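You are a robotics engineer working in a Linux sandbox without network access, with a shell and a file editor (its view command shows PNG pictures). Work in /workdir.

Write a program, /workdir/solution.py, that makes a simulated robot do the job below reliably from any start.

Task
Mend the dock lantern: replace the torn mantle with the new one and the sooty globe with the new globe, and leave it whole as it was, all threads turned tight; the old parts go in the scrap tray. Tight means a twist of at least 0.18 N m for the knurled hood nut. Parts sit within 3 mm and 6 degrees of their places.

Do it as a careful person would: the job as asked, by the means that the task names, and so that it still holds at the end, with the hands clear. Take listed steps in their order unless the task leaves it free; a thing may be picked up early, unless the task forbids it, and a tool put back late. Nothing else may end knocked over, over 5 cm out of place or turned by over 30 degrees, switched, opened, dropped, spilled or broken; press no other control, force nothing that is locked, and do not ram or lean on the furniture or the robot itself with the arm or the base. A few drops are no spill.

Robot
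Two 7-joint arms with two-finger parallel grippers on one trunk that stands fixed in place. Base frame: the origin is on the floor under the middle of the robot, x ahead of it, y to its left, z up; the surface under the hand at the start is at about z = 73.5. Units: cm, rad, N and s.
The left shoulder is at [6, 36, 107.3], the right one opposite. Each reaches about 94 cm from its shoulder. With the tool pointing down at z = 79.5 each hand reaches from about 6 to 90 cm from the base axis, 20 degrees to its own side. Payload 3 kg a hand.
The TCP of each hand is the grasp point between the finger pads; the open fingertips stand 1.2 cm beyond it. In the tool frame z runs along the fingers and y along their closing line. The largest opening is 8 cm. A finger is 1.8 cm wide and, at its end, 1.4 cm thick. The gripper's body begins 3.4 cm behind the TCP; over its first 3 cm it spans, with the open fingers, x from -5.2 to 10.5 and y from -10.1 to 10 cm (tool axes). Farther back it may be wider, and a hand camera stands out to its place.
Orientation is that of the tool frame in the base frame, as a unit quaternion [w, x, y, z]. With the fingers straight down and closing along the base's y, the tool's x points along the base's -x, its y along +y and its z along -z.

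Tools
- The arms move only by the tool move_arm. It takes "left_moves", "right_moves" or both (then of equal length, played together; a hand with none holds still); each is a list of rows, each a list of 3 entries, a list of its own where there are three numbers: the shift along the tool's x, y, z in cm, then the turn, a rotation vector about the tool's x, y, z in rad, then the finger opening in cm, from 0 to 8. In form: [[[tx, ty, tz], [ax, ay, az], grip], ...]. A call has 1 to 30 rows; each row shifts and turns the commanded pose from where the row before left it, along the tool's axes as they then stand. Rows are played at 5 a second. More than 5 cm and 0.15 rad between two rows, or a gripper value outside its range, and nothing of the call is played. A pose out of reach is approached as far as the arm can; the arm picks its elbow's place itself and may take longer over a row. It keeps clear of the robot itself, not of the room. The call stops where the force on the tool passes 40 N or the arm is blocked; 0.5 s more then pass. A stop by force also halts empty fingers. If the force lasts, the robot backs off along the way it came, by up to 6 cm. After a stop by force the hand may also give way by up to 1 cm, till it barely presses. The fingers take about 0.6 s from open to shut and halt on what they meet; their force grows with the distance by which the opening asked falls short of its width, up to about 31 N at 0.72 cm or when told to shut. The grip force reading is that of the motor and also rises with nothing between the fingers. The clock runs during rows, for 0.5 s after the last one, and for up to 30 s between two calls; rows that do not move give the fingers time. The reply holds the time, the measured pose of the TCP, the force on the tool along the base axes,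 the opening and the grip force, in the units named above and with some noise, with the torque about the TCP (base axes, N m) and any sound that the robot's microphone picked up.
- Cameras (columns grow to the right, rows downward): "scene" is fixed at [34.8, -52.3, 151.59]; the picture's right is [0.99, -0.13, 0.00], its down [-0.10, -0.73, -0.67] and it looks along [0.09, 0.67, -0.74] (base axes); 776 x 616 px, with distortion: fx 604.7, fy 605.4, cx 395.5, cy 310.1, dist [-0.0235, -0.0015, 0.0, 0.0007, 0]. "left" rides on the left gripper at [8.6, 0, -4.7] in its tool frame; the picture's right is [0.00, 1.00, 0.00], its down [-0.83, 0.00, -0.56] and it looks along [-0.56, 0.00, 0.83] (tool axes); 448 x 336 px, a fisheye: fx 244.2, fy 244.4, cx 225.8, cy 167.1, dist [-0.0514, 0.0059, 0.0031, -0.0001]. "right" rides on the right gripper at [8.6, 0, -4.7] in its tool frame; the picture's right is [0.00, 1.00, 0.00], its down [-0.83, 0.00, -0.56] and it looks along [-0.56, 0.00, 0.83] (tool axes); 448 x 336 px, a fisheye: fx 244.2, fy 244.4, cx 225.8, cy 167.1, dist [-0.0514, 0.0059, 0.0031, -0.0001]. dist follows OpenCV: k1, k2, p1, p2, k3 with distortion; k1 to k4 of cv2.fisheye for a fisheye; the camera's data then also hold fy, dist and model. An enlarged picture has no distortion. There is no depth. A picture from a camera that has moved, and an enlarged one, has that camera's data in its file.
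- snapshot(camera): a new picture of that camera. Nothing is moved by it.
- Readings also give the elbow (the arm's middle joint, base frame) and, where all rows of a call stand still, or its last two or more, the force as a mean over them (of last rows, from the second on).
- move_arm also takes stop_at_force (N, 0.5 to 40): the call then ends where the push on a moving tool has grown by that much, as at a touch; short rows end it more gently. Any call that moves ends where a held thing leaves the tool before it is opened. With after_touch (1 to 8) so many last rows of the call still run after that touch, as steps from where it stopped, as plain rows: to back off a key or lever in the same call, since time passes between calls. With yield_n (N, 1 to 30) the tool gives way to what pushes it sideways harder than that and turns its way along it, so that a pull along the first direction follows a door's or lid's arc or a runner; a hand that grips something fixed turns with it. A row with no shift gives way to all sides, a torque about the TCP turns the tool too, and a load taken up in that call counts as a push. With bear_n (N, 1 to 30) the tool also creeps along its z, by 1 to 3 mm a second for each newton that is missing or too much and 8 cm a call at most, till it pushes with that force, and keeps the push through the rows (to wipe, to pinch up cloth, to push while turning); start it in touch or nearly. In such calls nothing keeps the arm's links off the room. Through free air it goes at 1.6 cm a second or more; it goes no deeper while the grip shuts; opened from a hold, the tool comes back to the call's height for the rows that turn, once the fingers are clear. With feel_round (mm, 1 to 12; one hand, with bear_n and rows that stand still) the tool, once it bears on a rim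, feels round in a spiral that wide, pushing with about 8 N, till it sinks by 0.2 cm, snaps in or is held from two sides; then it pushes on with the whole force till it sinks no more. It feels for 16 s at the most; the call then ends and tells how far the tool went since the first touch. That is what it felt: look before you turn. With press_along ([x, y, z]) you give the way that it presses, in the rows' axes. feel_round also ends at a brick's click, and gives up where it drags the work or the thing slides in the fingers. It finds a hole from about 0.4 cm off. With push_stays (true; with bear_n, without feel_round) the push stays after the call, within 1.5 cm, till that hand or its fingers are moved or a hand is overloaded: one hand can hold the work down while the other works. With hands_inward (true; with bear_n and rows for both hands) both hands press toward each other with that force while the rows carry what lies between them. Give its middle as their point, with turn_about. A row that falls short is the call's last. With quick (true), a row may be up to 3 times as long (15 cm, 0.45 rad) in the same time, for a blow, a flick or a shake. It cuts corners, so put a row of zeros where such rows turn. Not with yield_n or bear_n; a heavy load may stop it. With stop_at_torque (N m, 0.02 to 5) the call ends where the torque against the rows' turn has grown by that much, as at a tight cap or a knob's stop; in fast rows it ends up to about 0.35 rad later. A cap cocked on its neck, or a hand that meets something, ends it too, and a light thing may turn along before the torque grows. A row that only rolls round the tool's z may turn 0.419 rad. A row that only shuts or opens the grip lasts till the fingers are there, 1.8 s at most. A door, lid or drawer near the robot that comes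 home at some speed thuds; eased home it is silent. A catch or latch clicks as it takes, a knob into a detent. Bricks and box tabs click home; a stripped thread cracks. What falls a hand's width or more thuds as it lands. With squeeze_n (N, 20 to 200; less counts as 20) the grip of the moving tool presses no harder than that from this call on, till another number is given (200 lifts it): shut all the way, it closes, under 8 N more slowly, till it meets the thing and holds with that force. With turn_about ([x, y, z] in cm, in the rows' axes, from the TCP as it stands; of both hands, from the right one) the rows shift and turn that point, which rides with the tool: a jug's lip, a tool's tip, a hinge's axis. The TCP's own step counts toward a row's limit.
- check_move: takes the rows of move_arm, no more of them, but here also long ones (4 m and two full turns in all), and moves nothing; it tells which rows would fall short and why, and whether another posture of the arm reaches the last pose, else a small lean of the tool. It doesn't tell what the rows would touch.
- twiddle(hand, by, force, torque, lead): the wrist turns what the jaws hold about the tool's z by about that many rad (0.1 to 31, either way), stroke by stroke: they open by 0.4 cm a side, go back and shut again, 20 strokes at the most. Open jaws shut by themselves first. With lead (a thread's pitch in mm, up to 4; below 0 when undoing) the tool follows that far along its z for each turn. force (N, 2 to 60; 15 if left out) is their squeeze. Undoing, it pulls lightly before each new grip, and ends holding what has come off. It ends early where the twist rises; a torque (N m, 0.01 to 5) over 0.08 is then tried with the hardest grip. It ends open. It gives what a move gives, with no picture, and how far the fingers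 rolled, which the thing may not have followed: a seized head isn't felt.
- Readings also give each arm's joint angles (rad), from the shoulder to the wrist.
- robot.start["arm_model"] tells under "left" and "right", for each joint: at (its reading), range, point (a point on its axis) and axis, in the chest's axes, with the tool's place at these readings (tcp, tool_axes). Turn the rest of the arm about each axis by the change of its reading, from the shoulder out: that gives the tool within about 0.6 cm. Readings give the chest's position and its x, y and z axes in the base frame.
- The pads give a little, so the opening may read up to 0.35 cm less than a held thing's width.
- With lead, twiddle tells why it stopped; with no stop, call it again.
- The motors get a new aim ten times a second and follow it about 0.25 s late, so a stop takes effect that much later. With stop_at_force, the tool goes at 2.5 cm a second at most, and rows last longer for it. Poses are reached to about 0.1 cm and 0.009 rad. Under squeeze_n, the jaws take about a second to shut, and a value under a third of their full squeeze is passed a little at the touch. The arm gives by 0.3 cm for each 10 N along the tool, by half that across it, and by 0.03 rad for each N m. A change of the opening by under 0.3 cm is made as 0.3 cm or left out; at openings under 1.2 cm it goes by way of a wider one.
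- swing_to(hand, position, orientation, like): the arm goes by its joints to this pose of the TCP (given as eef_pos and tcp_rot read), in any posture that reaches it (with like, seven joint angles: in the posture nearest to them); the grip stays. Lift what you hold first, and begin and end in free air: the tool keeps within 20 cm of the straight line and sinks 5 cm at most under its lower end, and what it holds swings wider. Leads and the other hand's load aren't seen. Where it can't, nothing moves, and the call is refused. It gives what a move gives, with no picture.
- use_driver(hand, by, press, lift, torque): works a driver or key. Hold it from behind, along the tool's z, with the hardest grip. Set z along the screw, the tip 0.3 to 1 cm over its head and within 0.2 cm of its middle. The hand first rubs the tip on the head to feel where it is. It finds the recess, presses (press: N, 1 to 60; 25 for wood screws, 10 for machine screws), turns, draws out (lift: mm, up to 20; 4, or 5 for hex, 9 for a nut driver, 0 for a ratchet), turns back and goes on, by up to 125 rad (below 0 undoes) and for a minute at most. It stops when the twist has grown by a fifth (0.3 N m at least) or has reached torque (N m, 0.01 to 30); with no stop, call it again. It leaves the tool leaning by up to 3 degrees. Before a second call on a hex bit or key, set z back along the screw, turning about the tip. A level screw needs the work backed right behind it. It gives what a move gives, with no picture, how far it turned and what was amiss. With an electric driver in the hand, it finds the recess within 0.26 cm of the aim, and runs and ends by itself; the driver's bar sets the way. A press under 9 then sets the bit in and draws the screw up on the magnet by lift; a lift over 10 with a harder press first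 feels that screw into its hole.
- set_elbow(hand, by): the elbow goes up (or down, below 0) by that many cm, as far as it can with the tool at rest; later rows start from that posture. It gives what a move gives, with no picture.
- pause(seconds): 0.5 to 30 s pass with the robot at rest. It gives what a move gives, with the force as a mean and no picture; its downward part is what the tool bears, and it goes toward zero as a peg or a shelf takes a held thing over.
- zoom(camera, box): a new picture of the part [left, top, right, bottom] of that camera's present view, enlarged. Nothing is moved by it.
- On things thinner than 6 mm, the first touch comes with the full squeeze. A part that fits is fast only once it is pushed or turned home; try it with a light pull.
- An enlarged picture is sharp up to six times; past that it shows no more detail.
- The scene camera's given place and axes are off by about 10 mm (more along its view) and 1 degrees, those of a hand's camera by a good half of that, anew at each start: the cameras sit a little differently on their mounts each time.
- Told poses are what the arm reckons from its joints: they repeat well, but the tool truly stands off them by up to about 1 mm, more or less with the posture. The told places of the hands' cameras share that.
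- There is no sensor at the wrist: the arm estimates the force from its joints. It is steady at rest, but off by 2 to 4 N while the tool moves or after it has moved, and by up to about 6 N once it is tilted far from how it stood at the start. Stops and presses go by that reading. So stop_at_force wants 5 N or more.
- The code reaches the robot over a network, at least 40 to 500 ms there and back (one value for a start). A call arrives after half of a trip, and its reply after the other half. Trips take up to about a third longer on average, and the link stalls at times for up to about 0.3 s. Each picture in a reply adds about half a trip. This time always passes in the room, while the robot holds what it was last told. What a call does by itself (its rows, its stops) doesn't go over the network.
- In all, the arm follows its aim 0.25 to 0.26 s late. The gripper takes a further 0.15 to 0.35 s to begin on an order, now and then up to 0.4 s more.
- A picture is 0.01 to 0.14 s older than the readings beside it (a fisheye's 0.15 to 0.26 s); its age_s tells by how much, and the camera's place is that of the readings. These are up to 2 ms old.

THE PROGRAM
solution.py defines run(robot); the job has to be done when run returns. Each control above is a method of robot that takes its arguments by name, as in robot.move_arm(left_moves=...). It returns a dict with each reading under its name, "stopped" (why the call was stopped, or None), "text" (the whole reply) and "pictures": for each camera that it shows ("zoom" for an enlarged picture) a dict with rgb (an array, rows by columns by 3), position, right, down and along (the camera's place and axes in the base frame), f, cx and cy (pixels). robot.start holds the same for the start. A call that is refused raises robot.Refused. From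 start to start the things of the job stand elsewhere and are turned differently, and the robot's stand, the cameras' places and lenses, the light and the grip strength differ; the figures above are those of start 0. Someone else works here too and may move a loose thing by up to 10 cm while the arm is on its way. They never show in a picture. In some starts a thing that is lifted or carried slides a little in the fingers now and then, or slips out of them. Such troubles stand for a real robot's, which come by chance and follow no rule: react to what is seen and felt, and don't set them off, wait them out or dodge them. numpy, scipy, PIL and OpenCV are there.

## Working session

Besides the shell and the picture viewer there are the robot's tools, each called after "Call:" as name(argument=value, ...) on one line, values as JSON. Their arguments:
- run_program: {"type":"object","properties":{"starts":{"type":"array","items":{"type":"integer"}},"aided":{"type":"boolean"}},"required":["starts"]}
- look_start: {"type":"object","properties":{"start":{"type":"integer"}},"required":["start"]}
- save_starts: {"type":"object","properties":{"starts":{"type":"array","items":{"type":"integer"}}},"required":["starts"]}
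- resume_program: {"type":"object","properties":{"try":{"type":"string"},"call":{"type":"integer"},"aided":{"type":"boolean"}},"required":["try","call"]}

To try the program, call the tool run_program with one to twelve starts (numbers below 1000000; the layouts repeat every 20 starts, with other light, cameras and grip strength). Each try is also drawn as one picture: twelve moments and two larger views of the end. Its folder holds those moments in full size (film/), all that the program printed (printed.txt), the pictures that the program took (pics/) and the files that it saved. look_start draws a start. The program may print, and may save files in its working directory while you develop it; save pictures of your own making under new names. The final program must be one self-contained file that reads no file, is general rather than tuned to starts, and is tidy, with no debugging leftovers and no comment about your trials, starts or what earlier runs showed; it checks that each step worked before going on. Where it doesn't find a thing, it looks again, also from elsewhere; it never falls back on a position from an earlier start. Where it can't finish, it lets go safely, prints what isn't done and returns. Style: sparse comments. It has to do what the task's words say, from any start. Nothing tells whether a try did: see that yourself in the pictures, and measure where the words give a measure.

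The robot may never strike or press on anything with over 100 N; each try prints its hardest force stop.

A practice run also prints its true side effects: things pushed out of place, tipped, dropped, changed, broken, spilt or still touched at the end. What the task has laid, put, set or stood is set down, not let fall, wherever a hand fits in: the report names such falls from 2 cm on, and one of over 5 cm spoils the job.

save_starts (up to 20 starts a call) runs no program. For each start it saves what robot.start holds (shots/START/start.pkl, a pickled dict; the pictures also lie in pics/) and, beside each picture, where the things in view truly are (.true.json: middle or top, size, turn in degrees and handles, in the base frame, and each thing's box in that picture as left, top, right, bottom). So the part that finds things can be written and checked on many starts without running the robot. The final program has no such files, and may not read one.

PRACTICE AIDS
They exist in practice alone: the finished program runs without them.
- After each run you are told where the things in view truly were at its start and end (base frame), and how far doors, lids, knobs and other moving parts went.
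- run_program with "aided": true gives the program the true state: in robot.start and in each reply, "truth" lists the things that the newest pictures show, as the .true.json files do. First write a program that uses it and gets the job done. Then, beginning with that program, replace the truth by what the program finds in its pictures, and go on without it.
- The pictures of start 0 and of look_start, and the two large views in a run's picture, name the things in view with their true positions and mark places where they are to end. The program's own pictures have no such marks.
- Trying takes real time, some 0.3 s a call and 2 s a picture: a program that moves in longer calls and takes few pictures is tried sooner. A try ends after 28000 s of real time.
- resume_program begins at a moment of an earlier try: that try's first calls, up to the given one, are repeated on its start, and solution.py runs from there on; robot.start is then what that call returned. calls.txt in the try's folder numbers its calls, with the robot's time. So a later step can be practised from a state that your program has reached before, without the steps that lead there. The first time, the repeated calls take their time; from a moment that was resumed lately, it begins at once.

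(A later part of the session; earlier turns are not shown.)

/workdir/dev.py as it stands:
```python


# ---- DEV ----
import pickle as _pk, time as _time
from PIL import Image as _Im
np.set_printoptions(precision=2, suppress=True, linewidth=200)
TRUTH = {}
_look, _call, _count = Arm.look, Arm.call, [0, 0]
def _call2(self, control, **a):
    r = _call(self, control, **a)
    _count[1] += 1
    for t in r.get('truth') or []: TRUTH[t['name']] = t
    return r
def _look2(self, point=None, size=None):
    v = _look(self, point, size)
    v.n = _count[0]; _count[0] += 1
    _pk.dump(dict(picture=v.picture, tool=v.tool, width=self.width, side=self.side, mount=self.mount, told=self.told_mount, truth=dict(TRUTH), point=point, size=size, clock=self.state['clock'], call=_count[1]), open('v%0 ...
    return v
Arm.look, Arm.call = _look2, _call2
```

```bash
cd /workdir && ls && wc -l src/*.py && cat build.sh && cat src/a_geom.py
```

```text
__pycache__
build.sh
dev.py
dev2.py
exp.py
kin.py
lib0.py
lib1.py
mkresume.py
pics
runs
shots
solution.py
src
start0
tmp
  196 src/a_geom.py
  222 src/b_see.py
  243 src/c_arm.py
  142 src/y_things.py
  622 src/z_job.py
 1425 total
#!/bin/bash
cd /workdir
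case $1 in
 exp) cat src/[a-y]_*.py dev.py exp.py > solution.py;;
 dev) cat src/*.py dev.py dev2.py > solution.py;;
 final) cat src/*.py > solution.py;;
esac
python -m py_compile solution.py && wc -l solution.py
"""Mends the dock lantern: new mantle and globe on, old ones in the scrap tray. Units: cm, N, rad."""
from copy import copy

import cv2
import numpy as np
from scipy.optimize import least_squares
from scipy.spatial import cKDTree
from scipy.spatial.transform import Rotation

TABLE = 73.5
TRAY_FLOOR, BOARD_TOP, ROD_TOP = 0.4, 0.9, 22.4
LEAD = 0.125 / (2 * np.pi)  # the nut's travel for each radian
THREAD = 0.8                # the nut's travel from its seat to the thread's end
TIGHT = 0.25                # N m
PRESS = 12                  # on the nut, so that the lantern doesn't turn along
ROLL = 0.418                # the longest roll of one row
UPSET = 35                  # degrees of tilt from which a part has to be stood up
UP = np.array([0.0, 0.0, 1.0])
norm = np.linalg.norm


# ---- geometry: a pose is a 4 x 4 matrix ----

def unit(v):
    return np.asarray(v, float) / (norm(v, axis=-1, keepdims=True) + 1e-12)


def spin(vector):
    return Rotation.from_rotvec(vector).as_matrix()


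def rotvec(R):
    return Rotation.from_matrix(R).as_rotvec()


def pose(place=(0, 0, 0), R=np.eye(3)):
    T = np.eye(4)
    T[:3, :3], T[:3, 3] = R, place
    return T


def inverse(T):
    return pose(-T[:3, :3].T @ T[:3, 3], T[:3, :3].T)


def apply(T, points):
    return np.asarray(points, float) @ T[:3, :3].T + T[:3, 3]


def shifted(T, by):
    return pose(T[:3, 3] + by, T[:3, :3])


def raised(T, by):
    return shifted(T, by * UP)


def backed(tool, back, up):
    """A tool pose moved level, away from its camera's side, and up."""
    return shifted(tool, up * UP - back * unit(tool[:3, 0] * [1, 1, 0]))


def aim(heading, lean=0.0):
    """Tool axes with the camera toward `heading` and the fingers leaning that way (degrees)."""
    return spin(np.radians(heading) * UP) @ spin([0, np.radians(180 - lean), 0]) @ spin(np.pi * UP)


def along(axis):
    """The least rotation that takes the vertical to `axis`."""
    side = np.cross(UP, axis)
    way = unit(side) if norm(side) > 1e-9 else np.array([1.0, 0, 0])
    return spin(way * np.arctan2(norm(side), axis[2]))


def tilt(T):
    return np.degrees(np.arccos(np.clip(T[2, 2], -1, 1)))


def apart(A, B):
    """Horizontal distance between two poses."""
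    return norm(A[:2, 3] - B[:2, 3])


def grid(xs, ys):
    return np.stack(np.meshgrid(xs, ys), -1).reshape(-1, 2)


# ---- shapes ----

class Turned:
    """A solid of revolution about z, from closed counter-clockwise (radius, height) outlines."""
    CELL = 0.025

    def __init__(self, *outlines, among=()):
        """`among` are the outlines of other solids on the same axis, which may hide this one."""
        self.outlines = [np.array(o, float) for o in outlines]
        corners = np.vstack(self.outlines)
        self.radius, self.height = corners.max(0)
        self.middle = UP * (corners[:, 1].min() + self.height) / 2
        columns, rows = (np.vstack([corners, *among]).max(0) / self.CELL).astype(int) + 6
        solid = np.zeros((rows, columns), np.uint8)
        for o in [*self.outlines, *among]:
            cv2.fillPoly(solid, [np.round(o / self.CELL + [0, 1]).astype(np.int32)], 1)
        self.solid = cv2.erode(solid, np.ones((3, 3), np.uint8)) > 0

    def lifted(self, by):
        return [o + [0, by] for o in self.outlines]

    def hides(self, points, eye):
        reach = norm(np.multiply(self.solid.shape, [1, 2])) * self.CELL
        ray = points[:, None] + unit(eye - points)[:, None] * np.arange(0.1, min(reach, 16), 0.12)[:, None]
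        row = np.clip(np.round(ray[..., 2] / self.CELL + 1), 0, self.solid.shape[0] - 1).astype(int)
        col = np.minimum(np.round(norm(ray[..., :2], axis=-1) / self.CELL), self.solid.shape[1] - 1).astype(int)
        return self.solid[row, col].any(1)

    def edges(self, eye, step):
        """Points and tangents of the rims and silhouettes that are seen from `eye`."""
        out, bearing = np.hypot(*eye[:2]) + 1e-6, np.arctan2(eye[1], eye[0])
        points, tangents = [], []
        for o in self.outlines:
            sides = np.roll(o, -1, 0) - o
            normals = unit(sides[:, ::-1] * [1, -1])
            for (r, h), side, n, before in zip(o, sides, normals, np.roll(normals, 1, 0)):
                if r > 0:
                    a = np.linspace(0, 2 * np.pi, max(16, int(2 * np.pi * r / step)), endpoint=False)
                    sight = np.c_[out * np.cos(a - bearing) - r, np.full(len(a), eye[2] - h)]
                    front, back = sight @ n > 0, sight @ before > 0
                    a = a[(front | back) if n @ before < 0.8 else (front != back)]
                    points.append(np.c_[r * np.cos(a), r * np.sin(a), np.full(len(a), h)])
                    tangents.append(np.c_[-np.sin(a), np.cos(a), 0 * a])
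                cosine = (r - n[1] * (eye[2] - h) / n[0]) / out if abs(n[0]) > 0.05 else 2
                if abs(cosine) < 1 and r + side[0] / 2 > 0 and n[0] > 0:
                    count = max(1, int(norm(side) / step * min(1, 0.2 + out / abs(eye[2] - h))))
                    line = [r, h] + (np.arange(count)[:, None] + 0.5) / count * side
                    for a in bearing + np.array([1, -1]) * np.arccos(cosine):
                        to3d = np.array([[np.cos(a), np.sin(a), 0], [0, 0, 1]])
                        points.append(line @ to3d)
                        tangents.append(np.tile(unit(side) @ to3d, (count, 1)))
        points, tangents = np.vstack(points), np.vstack(tangents)
        seen = ~self.hides(points, eye)
        return points[seen], tangents[seen]

    def surface(self):
        points = []
        for o in self.outlines:
            for a, b in zip(o, np.roll(o, -1, 0)):
                for r, h in np.linspace(a, b, int(norm(b - a)) + 1, endpoint=False):
                    t = np.linspace(0, 2 * np.pi, int(8 * r) + 1, endpoint=False)
                    points.append(np.c_[r * np.cos(t), r * np.sin(t), np.full(len(t), h)])
        return np.vstack(points)

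    def resting(self, axis):
        """Height of the origin over the support when the shape's z points along `axis`."""
        r, h = np.vstack(self.outlines).T
        return np.max(r * np.hypot(*axis[:2]) - h * axis[2])


class Panels:
    """A thing known by the edges of a parallelogram (a corner and two sides) and filled by `solid` ones."""

    def __init__(self, face, *solid):
        self.face, self.solid = np.array(face, float), np.array(solid or [face], float)
        self.radius = norm(self.face[1] + self.face[2]) / 2
        self.middle = self.face[0] + (self.face[1] + self.face[2]) / 2

    def edges(self, eye, step):
        corner, a, b = self.face
        points, tangents = [], []
        for start, side in ((corner, a), (corner, b), (corner + a, b), (corner + b, a)):
            share = np.linspace(0.08, 0.92, max(4, int(norm(side) / step)))
            points.append(start + share[:, None] * side)
            tangents.append(np.tile(unit(side), (len(share), 1)))
        return np.vstack(points), np.vstack(tangents)

    def surface(self):
        return np.vstack([corner + grid(np.linspace(0, 1, int(norm(a)) + 2), np.linspace(0, 1, int(norm(b)) + 2))
                          @ [a, b] for corner, a, b in self.solid])


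NUT = Turned([(0.42, 0), (0.9, 0), (0.9, 0.4), (1.36, 0.4), (1.36, 1.6), (1.2, 1.6), (1.0, 1.92), (0.6, 2.12),
              (0, 2.2), (0, 1.5), (0.42, 1.5)])
HOOD = Turned([(0.45, 4.0), (2.2, 4.0), (2.2, 1.9), (5.9, 0), (6.1, 0), (6.1, 0.3), (2.4, 2.1), (2.4, 4.0),
               (2.2, 4.2), (0.45, 4.2)])
HEAD = Turned([(0.45, 0), (1.1, 0), (1.1, 0.8), (1.6, 0.8), (1.6, 2.1), (1.55, 2.15), (0.45, 2.15)])
MANTLE = Turned([(0.7, 0), (1.1, 0), (1.1, 1.0), (1.55, 1.75), (1.65, 2.65), (1.5, 3.7), (1.1, 4.5), (1.1, 5.7),
                 (0.7, 5.7)])
GLOBE = Turned([(3.75, 0), (4.1, 0), (4.1, 8.0), (3.75, 8.0)])
ROD = Turned([(0, 15.7), (0.4, 15.7), (0.4, 22.3), (0.3, 22.4), (0, 22.4)])
BODY = Turned([(0, 0), (5.8, 0), (5.8, 4.5), (5.2, 6), (3.6, 6.8), (3.6, 9.2), (4.7, 9.2), (4.7, 10.8), (4.38, 10.8),
               (4.38, 9.7), (0.6, 9.7), (0.6, 15.7), (0, 15.7)], *ROD.outlines)
TRAY = Panels(((-10, -7.5, 3), (20, 0, 0), (0, 15, 0)),
              *[((-10, y, 0), (20, 0, 0), (0, 0, 3)) for y in (-7.5, 7.5)],
              *[((x, -7.5, 0), (0, 15, 0), (0, 0, 3)) for x in (-10, 10)])
BOARD = Panels(*[((-10, -6, 0.9), (20, 0, 0), (0, 12, 0))] * 2,
               *[((x, 0, 0.9), (1, 0, 0), (0, 0, 2)) for x in (-6, 5)])
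LEAFLET = Panels(*[((-21, -9.65, 0), (42, 0, 0), (0, 15, 26.5))] * 2, ((-21, 9.65, 0), (42, 0, 0), (0, -10, 16)))
```

```bash
cd /workdir && cat src/b_see.py
```

```text
# ---- seeing ----

# Slices of a finger with some margin: tool z, half its width, inner and outer face.
FINGER = [(1.3, 1.05, -0.15, 1.55), (-0.8, 1.05, -0.15, 1.7), (-2.5, 1.2, 0.8, 2.9), (-3.6, 1.2, 0.3, 2.9)]
MOUNT_SLACK = [0.7] * 3 + [0.015] * 3


class View:
    """A hand camera's picture, with the tool's pose and opening at the time."""

    def __init__(self, picture, tool, width, arm):
        self.picture, self.tool, self.arm = picture, tool, arm
        self.lab = cv2.cvtColor(picture["rgb"].astype(np.float32) / 255, cv2.COLOR_RGB2Lab)
        soft = cv2.GaussianBlur(self.lab, (0, 0), 0.9)
        gx, gy = (cv2.Sobel(soft, cv2.CV_32F, *d, scale=1 / 8) for d in ((1, 0), (0, 1)))
        self.tensor = np.dstack([(gx * gx - gy * gy).sum(2), 2 * (gx * gy).sum(2), (gx * gx + gy * gy).sum(2)])
        self.usable = self.free_pixels(width)

    def camera(self):
        return self.tool @ self.arm.mount

    def pixels(self, local):
        """Where points in the camera's frame show."""
        p = self.picture
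        side = np.hypot(local[..., 0], local[..., 1]) + 1e-9
        if p.get("model") == "fisheye":
            t = np.minimum(np.arctan2(side, local[..., 2]), 1.5)
            scale = t * np.polyval([*p["dist"][::-1], 1], t * t) / side
        else:
            scale = 1 / np.maximum(local[..., 2], 0.01 * side)
        return local[..., :2] * scale[..., None] * [p["f"], p.get("fy", p["f"])] + [p["cx"], p["cy"]]

    def project(self, points):
        return self.pixels(apply(inverse(self.camera()), points))

    def scale(self, point):
        """Pixels to the cm at a point."""
        ray = point - self.camera()[:3, 3]
        across = along(unit(ray))[:, :2].T
        return norm(self.project(point + 0.1 * across) - self.project(point), axis=1).mean() / 0.1

    def free_pixels(self, width):
        """The pixels that show neither the hand nor the lens's black corners."""
        mask = np.ones(self.lab.shape[:2], np.uint8)
        to_camera = inverse(self.arm.mount)
        for sign in (1, -1):
            slices = [[(x, sign * (width / 2 + y), z) for x in (-half, half) for y in (inner, outer)]
                      for z, half, inner, outer in FINGER]
            for low, high in zip(slices, slices[1:]):
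                corners = np.round(self.pixels(apply(to_camera, low + high))).astype(np.int32)
                cv2.fillConvexPoly(mask, cv2.convexHull(corners), 0)
        palm = [(x, y, z) for x, z in ((1.7, -3.3), (3.2, -8)) for y in np.linspace(-10.2, 10.2, 15)]
        palm = self.pixels(apply(to_camera, palm[:15] + palm[:14:-1]))
        cv2.fillPoly(mask, [np.round(palm).astype(np.int32)], 0)
        black = cv2.morphologyEx((self.picture["rgb"].max(2) == 0).astype(np.uint8), cv2.MORPH_OPEN, np.ones((9, 9)))
        return cv2.erode(mask & (1 - black), np.ones((5, 5), np.uint8), borderValue=0).astype(np.float32)

    def ignore(self, shape, T):
        """Leaves out the pixels that a thing covers."""
        hull = cv2.convexHull(np.round(self.project(apply(T, shape.surface()))).astype(np.int32))
        cv2.fillConvexPoly(self.usable, hull, 0)
        cv2.polylines(self.usable, [hull], True, 0, 5)

    def marks(self, name):
        """Which pixels are red, grey or white, judged against the table's wood, or busy with edges of all ways."""
        if name == "busy":
            t = cv2.GaussianBlur(self.tensor * self.usable[..., None], (0, 0), 3)
            return (t[..., 2] - np.hypot(t[..., 0], t[..., 1]) > 1.5 + 0.1 * t[..., 2]).astype(np.float32)
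        light, a, b = self.lab.transpose(2, 0, 1)
        chroma, hue = np.hypot(a, b), np.degrees(np.arctan2(b, a))
        wood = (hue > 58) & (hue < 100) & (chroma > 12)
        wood_light, wood_chroma = (np.percentile(x[wood], 60) if wood.any() else 25 for x in (light, chroma))
        grey = chroma < 0.6 * wood_chroma
        return {"red": (chroma > 30) & (hue > 10) & (hue < 48), "grey": grey,
                "white": grey & (light > 0.9 * wood_light)}[name].astype(np.float32)

    def sample(self, image, at):
        flat = np.clip(at, -9, 9999).reshape(-1, at.shape[-2], 2).astype(np.float32)
        return cv2.remap(image, flat, None, cv2.INTER_LINEAR).reshape(at.shape[:-1] + image.shape[2:])

    def directions(self, blur):
        """The edges' doubled angle as a vector, of length near 1 on a clear edge."""
        t = cv2.GaussianBlur(self.tensor, (0, 0), blur) if blur > 0.5 else self.tensor
        return np.dstack([t[..., :2] / (t[..., 2:] + 2.5 / max(1, blur)) * self.usable[..., None], self.usable])

    def outline(self, shape, T, step=None):
        """A shape's visible edge points in its own frame, their pixels and their normals in the picture."""
        eye = apply(inverse(T), self.camera()[:3, 3])
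        points, tangents = shape.edges(eye, step or shape.radius / 12)
        at = self.project(apply(T, points))
        normals = unit(self.project(apply(T, points + 0.01 * tangents)) - at)[:, ::-1] * [1, -1]
        return points, at, normals


def agreement(found, normals):
    """Mean agreement of sampled edge directions with a model's normals; unseen points count partly against it."""
    nx, ny = normals[..., 0], normals[..., 1]
    seen = found[..., 2].sum(-1)
    return (found[..., 0] * (nx * nx - ny * ny) + found[..., 1] * 2 * nx * ny).sum(-1) / np.maximum(
        seen, 0.6 * found.shape[-2] + 1e-6)


def quality(view, shape, T, all_round=False):
    """How well a shape's edges agree with the picture's; with `all_round`, in the direction where they do worst."""
    _, at, normals = view.outline(shape, T)
    if len(at) < 8:
        return 0.0
    found = view.sample(view.directions(0.03 * view.scale(apply(T, shape.middle))), at)
    if not all_round:
        return float(agreement(found, normals))
    angle = np.arctan2(normals[:, 1], normals[:, 0])
    weights = np.cos(angle - np.arange(6)[:, None] * np.pi / 6) ** 8
    each = found[:, 0] * np.cos(2 * angle) + found[:, 1] * np.sin(2 * angle)
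    return float(np.min(weights @ each / (weights @ found[:, 2] + 1e-6)))


def matches(view, shape, T, spread):
    """Pairs a shape's edge points with edges in the picture about `spread` cm away at the most."""
    points, at, normals = view.outline(shape, T)
    if len(points) < 8:
        return None
    scale = view.scale(apply(T, shape.middle))
    sigma = max(1.0, spread * scale)
    offsets = np.linspace(-2.5, 2.5, 2 * int(min(5 * sigma, 40)) + 1) * sigma
    t = view.sample(view.tensor, at[:, None] + offsets[:, None] * normals[:, None])
    nx, ny = normals[:, :1], normals[:, 1:]
    power = np.maximum(t[..., 0] * (nx * nx - ny * ny) + t[..., 1] * 2 * nx * ny, 0)
    peak = (power >= np.roll(power, 1, 1)) & (power > np.roll(power, -1, 1))
    peak[:, [0, -1]] = False
    worth = peak * power / (power + 0.3 * t[..., 2] + 3) * np.exp(-0.5 * (offsets / sigma) ** 2)
    best, rows = np.clip(worth.argmax(1), 1, len(offsets) - 2), np.arange(len(at))
    low, top, high = (np.sqrt(power[rows, best + k]) for k in (-1, 0, 1))
    offset = offsets[best] + (offsets[1] - offsets[0]) * np.clip((high - low) / (4 * top - 2 * low - 2 * high + 1e-6),
                                                                 -0.5, 0.5)
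    weight = worth[rows, best] * (view.sample(view.usable, at) > 0.99)
    noise = max(0.5, 0.015 * scale, 0.25 * sigma)
    return points, at + offset[:, None] * normals, normals, np.sqrt(weight * 40 / len(at)) / noise


def fit(views, shape, T, slack, spread=0.3, arm=None):
    """Refines a shape's pose on the pictures' edges. `slack` is the doubt in its place (x, y, z) and in its
    turn about its own axes. With `arm`, that arm's camera mount is refined too."""
    slack = np.r_[slack, MOUNT_SLACK if arm else []] + 1e-6
    centre, first_mount = pose(shape.middle), arm.mount if arm else None

    def placed(x):
        if arm:
            arm.mount = first_mount @ pose(x[6:9], spin(x[9:]))
        return shifted(T @ centre @ pose(R=spin(x[3:6])) @ inverse(centre), x[:3])

    def misfit(x, pairs):
        at = placed(x)
        return np.concatenate([((v.project(apply(at, points)) - target) * normals).sum(1) * weight
                               for v, (points, target, normals, weight) in pairs])

    x = np.zeros(len(slack))
    for width in np.geomspace(spread, 0.04, 12):
        pairs = [(v, m) for v in views for m in [matches(v, shape, placed(x), width)] if m]
        if not pairs:
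            break
        now = misfit(x, pairs)
        J = np.array([misfit(x + step, pairs) - now for step in np.eye(len(x)) * 1e-4]).T * 1e4
        x -= np.linalg.solve(J.T @ J + np.diag(slack ** -2), J.T @ now + x / slack ** 2)
    T = placed(x)
    return T, min(quality(v, shape, T) for v in views)


def search(view, shape, guesses, reach, tolerance, keep=3, mark=None, spacing=0.0):
    """Slides each guessed pose over the level plane, up to `reach` cm; gives the best poses that lie `spacing`
    apart, best first."""
    scale = view.scale(apply(guesses[0], shape.middle))
    field = view.directions(0.6 * tolerance * scale)
    tint = cv2.blur(view.marks(mark), (int(shape.radius * scale) | 1,) * 2) if mark else view.usable * 0 + 1
    eye, found = view.camera()[:3, 3], []
    for guess in guesses:
        block = min(reach, max(2 * tolerance, 0.12 * norm(apply(guess, shape.middle) - eye)))
        count = int(np.ceil((reach - block) / (2 * block)))
        fine = np.linspace(-block, block, int(2 * block / tolerance) + 2)
        fine = np.pad(grid(fine, fine), ((0, 0), (0, 1)))
        for x, y in grid(*[np.arange(-count, count + 1) * 2 * block] * 2):
            T = shifted(guess, [x, y, 0])
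            middles = view.project(apply(T, shape.middle) + fine)
            weight = np.minimum(1, 0.3 + 1.4 * view.sample(tint, middles))
            if np.hypot(x, y) > reach + block or weight.max() < 0.5:
                continue
            points, _, normals = view.outline(shape, T, shape.radius / 5)
            if len(points) > 8:
                at = view.project(apply(T, points) + fine[:, None])
                score = weight * agreement(view.sample(field, at), normals)
                found.append((score.max(), shifted(T, fine[score.argmax()])))
    best = []
    for _, T in sorted(found, key=lambda f: -f[0]):
        if len(best) < keep and all(norm(T - other) > 1e-6 + 3 * tolerance * np.allclose(T[:3, :3], other[:3, :3])
                                    and norm((T - other)[:3] @ [*shape.middle, 1]) >= spacing for other in best):
            best.append(T)
    return best


def best_of(fits):
    return max(fits, key=lambda f: f[1], default=(None, 0.0))


def line_up(arm, views, shape, T):
    """Finds how an arm's camera sits, and the place of a shape near T, from several views of that shape."""
    seen = []
    for view in views:
        starts = search(view, shape, [T], 3, 0.3)
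        found, good = best_of(fit([view], shape, start, [2, 2, 2, 0.03, 0.03, 0], 0.6) for start in starts)
        if good > 0.4:
            seen.append((view.camera(), apply(inverse(view.camera()) @ found, shape.middle)))

    def misfit(x):
        places = [apply(camera @ pose(x[3:6], spin(x[6:])), point) - apply(T, shape.middle) - x[:3]
                  for camera, point in seen]
        return np.r_[np.ravel(places) / 0.15, x / [3, 3, 1, *MOUNT_SLACK]]

    x = least_squares(misfit, np.zeros(9), loss="soft_l1").x
    arm.mount = arm.mount @ pose(x[3:6], spin(x[6:]))
    rough, _ = fit(views, shape, shifted(T, x[:3]), [3, 3, 1, 0, 0, 0], 0.4, arm)
    return fit(views, shape, rough, [3, 3, 1, 0, 0, 0], 0.2, arm)
```

```bash
cd /workdir && cat src/c_arm.py src/y_things.py
```

```text
# ---- moving ----

class Trouble(Exception):
    """A step did not work out."""


# Spheres that cover the hand: tool x, y, z and radius.
HAND = np.array([(0, y, z, r) for y in np.linspace(-8.4, 8.4, 9) for z, r in ((-5.3, 2.2), (-8.5, 3.0))]
                + [(-3.8, 0, -5.9, 1.9), (-3.8, 0, -7.8, 1.9), (9.6, 0, -6.7, 2.1), (7, 0, -8, 1.2), (4.5, 0, -9, 1.2),
                   (0, 0, -14, 5.2), (0, 6.5, -14, 3.2), (0, -6.5, -14, 3.2), (0, 0, -20, 6.0), (0, 0, -26, 6.5)])
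STILL = [0.0, 0.0, 0.0]


class Arm:
    def __init__(self, robot, side, state):
        self.robot, self.side, self.state = robot, side, state
        self.sign = 1 if side == "left" else -1
        model = robot.start["arm_model"][side]
        chest = pose(state["chest position"], np.array(state["chest axes"]).T)
        self.zero, self.limits = np.array(model["at"]), np.array(model["range"]).T
        self.pivots, self.axes = apply(chest, model["point"]), unit(np.array(model["axis"]) @ chest[:3, :3].T)
        self.home = chest @ pose(model["tcp"], spin(rotvec(np.array(model["tool_axes"]).T)))
        camera = robot.start["pictures"][side]
        self.told_mount = inverse(self.home) @ pose(camera["position"], self.camera_axes(camera))
        self.mount = self.told_mount
        self.grip, self.load = 8.0, np.zeros((0, 3))
        self.missed = []  # tool poses at which something went wrong

    @staticmethod
    def camera_axes(picture):
        return spin(rotvec(np.c_[picture["right"], picture["down"], picture["along"]]))

    @property
    def tool(self):
        w, x, y, z = self.state[self.side + "_tcp_rot"]
        return pose(self.state[self.side + "_eef_pos"], Rotation.from_quat([x, y, z, w]).as_matrix())

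    @property
    def joints(self):
        return np.array(self.state[self.side + "_joint angles"])

    @property
    def width(self):
        return self.state[self.side + "_width"]

    def bearing(self, point):
        """The direction of a point from the shoulder, in degrees."""
        return np.degrees(np.arctan2(*(point - self.pivots[0])[1::-1]))

    def call(self, control, **arguments):
        reply = getattr(self.robot, control)(**arguments)
        self.state.update(reply)
        return reply

    # kinematics, for many postures at once

    def forward(self, q):
        R, t = np.tile(np.eye(3), (len(q), 1, 1)), np.zeros((len(q), 3))
        pivots, axes = np.empty((2, len(q), 7, 3))
        for i in range(7):
            pivots[:, i], axes[:, i] = R @ self.pivots[i] + t, R @ self.axes[i]
            R = R @ spin(np.outer(q[:, i] - self.zero[i], self.axes[i]))
            t = pivots[:, i] - R @ self.pivots[i]
        return R @ self.home[:3, 3] + t, R @ self.home[:3, :3], pivots, axes

    def solve(self, targets, q, rounds=40):
        """Joint angles for tool poses, and the room to the joints' limits (below 0 where out of reach)."""
        low, high = self.limits
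        for i in range(rounds):
            place, R, pivots, axes = self.forward(q)
            error = np.c_[(targets[:, :3, 3] - place) / 40, rotvec(targets[:, :3, :3] @ R.swapaxes(1, 2))]
            J = np.concatenate([np.cross(axes, place[:, None] - pivots) / 40, axes], 2).swapaxes(1, 2)
            undo = J.swapaxes(1, 2) @ np.linalg.inv(J @ J.swapaxes(1, 2) + 1e-3 * np.eye(6))
            ease = np.maximum(0, 0.3 - (q - low)) - np.maximum(0, 0.3 - (high - q))
            ease[:, 2] -= 0.15 * q[:, 2]
            ease = ease[..., None] * (i < 0.6 * rounds)
            step = (undo @ (error[..., None] - J @ ease) + ease)[..., 0]
            q = np.clip(q + step / np.maximum(1, np.abs(step).max(1, keepdims=True) / 0.4), low, high)
        room = np.minimum(q - low, high - q).min(1)
        return q, np.where(norm(error, axis=1) < 5e-3, room, -1.0)

    def postures(self, targets):
        """The best of three wrist rolls for each tool pose."""
        bearing = np.arctan2(*(targets[:, 1::-1, 3] - self.pivots[0, 1::-1]).T) * self.axes[0, 2]
        seeds = np.array([[b, 0, 0, 2, 0, 1.2, roll] for b in bearing for roll in (-3, -0.8, 1.5)])
        q, room = self.solve(np.repeat(targets, 3, 0), seeds)
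        best = room.reshape(-1, 3).argmax(1) + 3 * np.arange(len(targets))
        return q[best], room[best]

    def clearance(self, targets, q, cloud, grip, load=(), landing=False):
        """The least gap from hand, forearm and load to the points in `cloud` and to the table, which fingers and
        load may touch when `landing`."""
        fingers = [(0, s * (grip / 2 + y), z, r) for s in (1, -1)
                   for y, z, r in ((0.7, 0.5, 0.9), (0.8, -0.6, 1.0), (1.7, -2.4, 1.2))]
        loose = np.vstack([fingers, np.pad(np.reshape(load, (-1, 3)), ((0, 0), (0, 1)))])
        spheres = np.vstack([loose, HAND])
        centres = spheres[:, :3] @ targets[:, :3, :3].swapaxes(1, 2) + targets[:, None, :3, 3]
        _, _, pivots, axes = self.forward(q)
        share = np.linspace(0, 1, 6)[:, None]
        forearm = pivots[:, 4, None] * (1 - share) + pivots[:, 3, None] * share
        centres = np.concatenate([centres, forearm, forearm[:, :3] + 6 * axes[:, 5, None]], 1)
        radii = np.r_[spheres[:, 3], [7.3] * 9]
        over_table = (centres[..., 2] - radii)[:, len(loose) * landing:].min(1) - TABLE + 0.5
        return np.minimum((cloud.query(centres, distance_upper_bound=14)[0] - radii).min(1), over_table)

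    # motion

    def play(self, rows, **options):
        for i in range(0, len(rows), 30):
            reply = self.call("move_arm", **{self.side + "_moves": rows[i:i + 30]}, **options)
            if reply["stopped"]:
                break
        return reply

    def still(self, count=1):
        return [[STILL, STILL, float(self.grip)]] * count

    def set_grip(self, opening, **options):
        self.grip = opening
        self.play(self.still(), **options)
        return self.width

    def follow(self, path, **options):
        """Plays a list of tool poses and lets the arm come to rest; tells whether it was stopped."""
        steps = [inverse(a) @ b for a, b in zip([self.tool] + path, path)]
        rows = [[s[:3, 3].tolist(), rotvec(s[:3, :3]).tolist(), float(self.grip)] for s in steps]
        return bool(self.play(rows + self.still(1), **options)["stopped"])

    def line(self, target, step=3.5, **options):
        start = self.tool
        shift, turn = target[:3, 3] - start[:3, 3], rotvec(target[:3, :3] @ start[:3, :3].T)
        count = int(max(norm(shift) / step, norm(turn) / 0.14)) + 1
        return self.follow([pose(start[:3, 3] + shift * s, spin(turn * s) @ start[:3, :3])
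                            for s in np.arange(1, count + 1) / count], **options)

    def go(self, target, step=3.5):
        if self.line(target, step):
            raise Trouble(f"the {self.side} arm was stopped: {self.state['stopped']}")

    def settle(self, target, within=0.03):
        for _ in range(4):
            now = self.tool
            shift, turn = target[:3, 3] - now[:3, 3], rotvec(target[:3, :3] @ now[:3, :3].T)
            if norm(shift) < within and norm(turn) < 0.006:
                break
            self.go(pose(now[:3, 3] + 0.85 * shift, spin(0.85 * turn) @ now[:3, :3]))

    @staticmethod
    def sweeps(start, end):
        """Paths between two poses, with the wrist rolled the short and the long way round."""
        leans = [rotvec(along(-T[:3, 2])) for T in (start, end)]
        rolls = [spin(lean).T @ T[:3, :3] for lean, T in zip(leans, (start, end))]
        short = rotvec(rolls[1] @ rolls[0].T)[2]
        shift, sway = end[:3, 3] - start[:3, 3], leans[1] - leans[0]
        for roll in (short, short - np.copysign(2 * np.pi, short)):
            count = int(max(norm(shift) / 3.5, (norm(sway) + abs(roll)) / 0.14)) + 1
            yield [pose(start[:3, 3] + shift * s, spin(leans[0] + sway * s) @ spin(roll * s * UP) @ rolls[0])
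                   for s in np.arange(1, count + 1) / count]

    def track(self, path, q):
        """The postures along a path from posture q, or None where it would run into a joint's limit."""
        postures = [q]
        for T in path:
            q, room = self.solve(T[None], postures[-1][None], 6)
            if room[0] < 0.03:
                return None
            postures.append(q[0])
        return np.array(postures[1:])

    def cross(self, target, cloud):
        """Goes up as far as needed and across, to a pose or over it; tells whether it got there."""
        start = self.tool
        for height in [TABLE, *np.arange(min(start[2, 3], target[2, 3]) + 3, TABLE + 46, 3)]:
            a, b = (raised(T, max(0, height - T[2, 3])) for T in (start, target))
            for path in self.sweeps(a, b):
                q = self.track(path, self.joints)
                if q is None or self.track([(b + target) / 2, target], q[-1]) is None:
                    continue
                gaps = self.clearance(np.array(path), q, cloud, self.grip, self.load)
                if gaps.min() > min(2.5, max(gaps[-1] - 0.2, 1.0)):
                    if a[2, 3] > start[2, 3] + 0.1:
                        self.go(a)
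                    if self.follow(path):
                        raise Trouble(f"the {self.side} arm was stopped: {self.state['stopped']}")
                    off = inverse(self.tool) @ b
                    return norm(off[:3, 3]) < 1 and norm(rotvec(off[:3, :3])) < 0.08
                break
        return False

    def hub(self, T):
        """An upright pose high over T, at an easy distance from the shoulder."""
        shoulder, level = self.pivots[0], along(-T[:3, 2]).T @ T[:3, :3]
        out = (T[:3, 3] - shoulder) * [1, 1, 0]
        place = shoulder + unit(out) * np.clip(norm(out), 38, 55)
        return pose([*place[:2], TABLE + 44], level)

    def swing(self, target):
        """Changes, high up, to the posture from which a pose is best reached."""
        self.missed.append(target)
        q, hub = self.postures(target[None])[0], self.hub(target)
        for T in next(self.sweeps(target, hub)):
            q = self.solve(T[None], q, 6)[0]
        self.go(raised(self.tool, max(0, TABLE + 33 - self.tool[2, 3])))
        self.go(self.hub(self.tool))
        x, y, z, w = Rotation.from_matrix(hub[:3, :3]).as_quat().tolist()
        try:
            self.call("swing_to", hand=self.side, position=hub[:3, 3].tolist(), orientation=[w, x, y, z],
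                      like=q[0].tolist())
        except self.robot.Refused as refusal:
            raise Trouble(f"the {self.side} arm can't swing round: {refusal}")

    def travel(self, target, cloud):
        """Goes to a pose in free air, keeping clear of the points in `cloud`."""
        if not self.cross(target, cloud):
            self.swing(target)
            if not self.cross(target, cloud):
                raise Trouble(f"the {self.side} arm found no way")
        if self.tool[2, 3] > target[2, 3] + 0.3:
            self.go(target)

    def look(self, point=None, size=None):
        """A picture: the whole view, or enlarged to `size` cm across at a point."""
        if point is None:
            picture = self.call("snapshot", camera=self.side)["pictures"][self.side]
        else:
            whole = self.robot.start["pictures"][self.side]
            local = apply(inverse(self.tool @ self.mount), point)
            angle = np.arctan2(norm(local[:2]), local[2])
            centre = whole["f"] * angle * (1 + whole["dist"][0] * angle ** 2) * unit(local[:2]) + [whole["cx"],
                                                                                                   whole["cy"]]
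            half = np.clip(whole["f"] * np.arctan(size / 2 / norm(local)), 37, 160)
            last = np.array(whole["rgb"].shape[1::-1]) - 1
            centre = np.clip(centre, 20, last - 20)
            box = np.r_[np.maximum(centre - half, 0), np.minimum(centre + half, last)]
            picture = self.call("zoom", camera=self.side, box=[int(b) for b in box])["pictures"]["zoom"]
        tool = pose(self.tool[:3, 3], self.camera_axes(picture) @ self.told_mount[:3, :3].T)
        return View(picture, tool, self.width, self)

    def watching(self, point, distance, R):
        """The tool pose, with axes R, that has a point in the middle of the camera's view."""
        return pose(point - R @ apply(self.mount, [0, -0.1 * distance, distance]), R)


# ---- the things ----

class Thing:
    """Something on the table: its shape, a mark in pictures that helps to find it, and its pose once found."""

    def __init__(self, name, shape, mark=None):
        self.name, self.shape, self.mark = name, shape, mark
        self.pose = self.hold = None

    @property
    def middle(self):
        return apply(self.pose, self.shape.middle)

    def points(self):
        return apply(self.pose, self.shape.surface())

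    def guesses(self, place):
        return [pose([*place[:2], TABLE], spin(np.radians(a) * UP))
                for a in (range(-125, -54, 5) if self.shape is LEAFLET else range(0, 180, 8))]


class Part(Thing):
    """A part that goes on the lantern's rod; while it is held, `hold` is its pose in the tool's frame.

    seat: height of its foot on the lantern; entry: how far over the seat its close fit begins; spot: where in its
    own frame the TCP takes it; leans: the hand's leans that clear the rod; widths: gripped and open; slants: the
    tilts in which it can come to rest."""

    def __init__(self, name, shape, mark, seat, entry, spot, leans, widths, slants, squeeze=200):
        super().__init__(name, shape, mark)
        self.seat, self.entry, self.spot, self.leans = seat, entry, np.array(spot, float), leans
        self.width, self.open_width = widths
        self.slants, self.squeeze = slants, squeeze
        self.span = 2.6 * shape.radius + 3
        self.last_seen = None

    @property
    def opening(self):
        return self.open_width + 0.8 * (self.pose is not None and tilt(self.pose) > UPSET)

    def resting(self, place, floor, slant=0.0, bearing=0.0):
        R = spin(bearing * UP) @ spin([0, np.radians(slant), 0])
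        return pose([*(place - R @ self.shape.middle)[:2], floor + self.shape.resting(R[:, 2])], R)

    def settled(self, T):
        """Where the part comes to rest on the table when let go at T."""
        slant = min(self.slants, key=lambda rest: abs(rest - tilt(T)))
        return self.resting(apply(T, self.shape.middle), TABLE, slant, np.arctan2(T[1, 2], T[0, 2]))

    def stances(self, hold):
        """The tilts, most upright first, from which the part settles when let go, with the hand off the table."""
        tipping = np.degrees(np.arctan2(max(r for r, h in self.shape.outlines[0] if h == 0), self.shape.middle[2]))
        slants = sorted({min(180, rest + share * tipping) for rest in self.slants for share in (0, 0.2, 0.35, 0.5)})
        spheres = np.vstack([HAND, [(x, y, 1.2, 0.3) for x in (-0.95, 0.95) for y in (-2.8, 2.8)]])
        return [s for slant in slants for s in {slant, -slant % 360}
                if (apply(self.resting(UP, 0, s) @ inverse(hold), spheres[:, :3])[:, 2] - spheres[:, 3]).min() > -0.3]

    def grasps(self, floor):
        """Tool poses that take the part, and for each a bonus for how well it serves to stand the part up."""
        T, sides = self.pose, (1, -1) if self.spot[1] else (1,)
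        if tilt(T) < UPSET:
            kinds = [(lean, -0.05 * i) for i, lean in enumerate(self.leans)]
            if T[2, 3] < floor + 4:
                kinds += [(lean, -1.5) for lean in (0, 22, 44) if abs(lean - self.leans[0]) > 10]
            options = [T @ pose(spin(np.radians(h) * UP) @ (self.spot * [1, side, 1]), aim(h, lean))
                       for lean, _ in kinds for side in sides for h in range(0, 360, 10)]
            return options, np.repeat([bonus for _, bonus in kinds], len(options) // len(kinds))
        options, bonus, body = [], [], cKDTree(self.points())
        step = 20 if tilt(T) > 160 else 90 if self.shape.height < self.width else 180
        for turn, lean in grid(range(0, 360, step), (60, 53, 47, 35, 15, 0, -12, -20, -27)):
            R = aim(np.degrees(np.arctan2(T[1, 2], T[0, 2])) + turn, lean)
            reach = self.shape.middle[2] if turn % 180 == 90 else min(self.spot[2], self.shape.height - 0.5)
            for side in sides:
                G = pose(apply(T, reach * UP) + side * self.spot[1] * R[:, 1], R)
                G = raised(G, max(0, floor + 0.15 - apply(G, [(x, 0, 1.2) for x in (-0.95, 0.95)])[:, 2].min()))
                stances = self.stances(self.held(G))
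                if stances and (body.query(apply(G, HAND[:, :3]))[0] > HAND[:, 3] - 0.2).all():
                    options.append(G)
                    bonus.append(-0.025 * min(stances[0], 360 - stances[0]))
        return options, np.array(bonus)

    def held(self, tool):
        """The part's pose in the frame of a tool that closes on it; unless the fingers have it by its ends, its y
        lies along their closing line."""
        hold = inverse(tool) @ self.pose
        axis = hold[:3, 2]
        if abs(axis[1]) > 0.7:
            return hold
        if not self.spot[1]:
            hold[1, 3] -= apply(hold, self.spot[2] * UP)[1]
        across = unit(np.cross([0, 1, 0], axis))
        return pose(hold[:3, 3], np.c_[across, np.cross(axis, across), axis])

    def held_well(self):
        """Whether the hand leans to the part as it has to for putting it on the rod."""
        lean = np.degrees(np.arctan2(self.hold[0, 2], -self.hold[2, 2]))
        return min(self.leans) - 5 < lean < max(self.leans) + 5

    def guesses(self, place, floor=TABLE + 0.4, step=30):
        return [self.resting(place, floor, slant, np.radians(bearing)) for slant in self.slants
                for bearing in range(0, 360, 360 if slant % 180 == 0 else 60 if slant < 20 else step)]

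    def recognise(self, view, guess, floor):
        """The part's pose in a close view, near a guessed one, and how well it fits."""
        def tried(guesses, keep):
            starts = search(view, self.shape, guesses, 2.2, 0.1 + 0.03 * self.shape.radius, keep)
            return [fit([view], self.shape, T, [1, 1, 0.5, 0.1, 0.1, 0], 0.25) for T in starts]

        fits = tried([guess], 1)
        T, good = best_of(fits)
        if good < 0.8 or tilt(T) > UPSET:
            T, good = best_of(fits + tried(self.guesses(apply(guess, self.shape.middle), floor, 15), 8))
        if T is None:
            return T, good
        middle, fits = apply(T, self.shape.middle), [(T, good)]
        if tilt(T) < 20:
            level = self.resting(middle, floor)
            for start, slack, favour in ((level, 0.03, 0.06), (pose(middle - self.shape.middle), 0.5, 0.03)):
                other, better = fit([view], self.shape, start, [1, 1, slack, 0, 0, 0], 0.25)
                fits.append((other, better + favour))
        elif abs(tilt(T) - 90) < 20:
            reverse = self.resting(middle, floor, tilt(T), np.arctan2(-T[1, 2], -T[0, 2]))
            fits.append(fit([view], self.shape, reverse, [1, 1, 0.5, 0.1, 0.1, 0], 0.25))
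        return best_of(fits)


def mantle(name, mark):
    return Part(name, MANTLE, mark, 9.7, 6.0, (-0.2, 0, 5.9), (52, 47, 60), (2.1, 3.8), (0, 99), squeeze=20)


def globe(name):
    return Part(name, GLOBE, None, 9.7, 1.1, (-0.18, 3.93, 7.5), (45, 50), (0.4, 1.7), (0, 10, 90))


def sight(view, shape, guesses, reach, mark=None, spacing=0.0):
    """Likely poses of a shape in a wide view, with their quality, best first."""
    tolerance = 0.2 + 0.055 * shape.radius
    turns = [0, 0, 0.2] if isinstance(shape, Panels) else [0.15 * (len(guesses) > 1)] * 2 + [0]
    starts = search(view, shape, guesses, reach, tolerance, 6, mark, spacing)
    return sorted((fit([view], shape, T, [3, 3, 0.7, *turns], 1.5 * tolerance) for T in starts), key=lambda f: -f[1])
```

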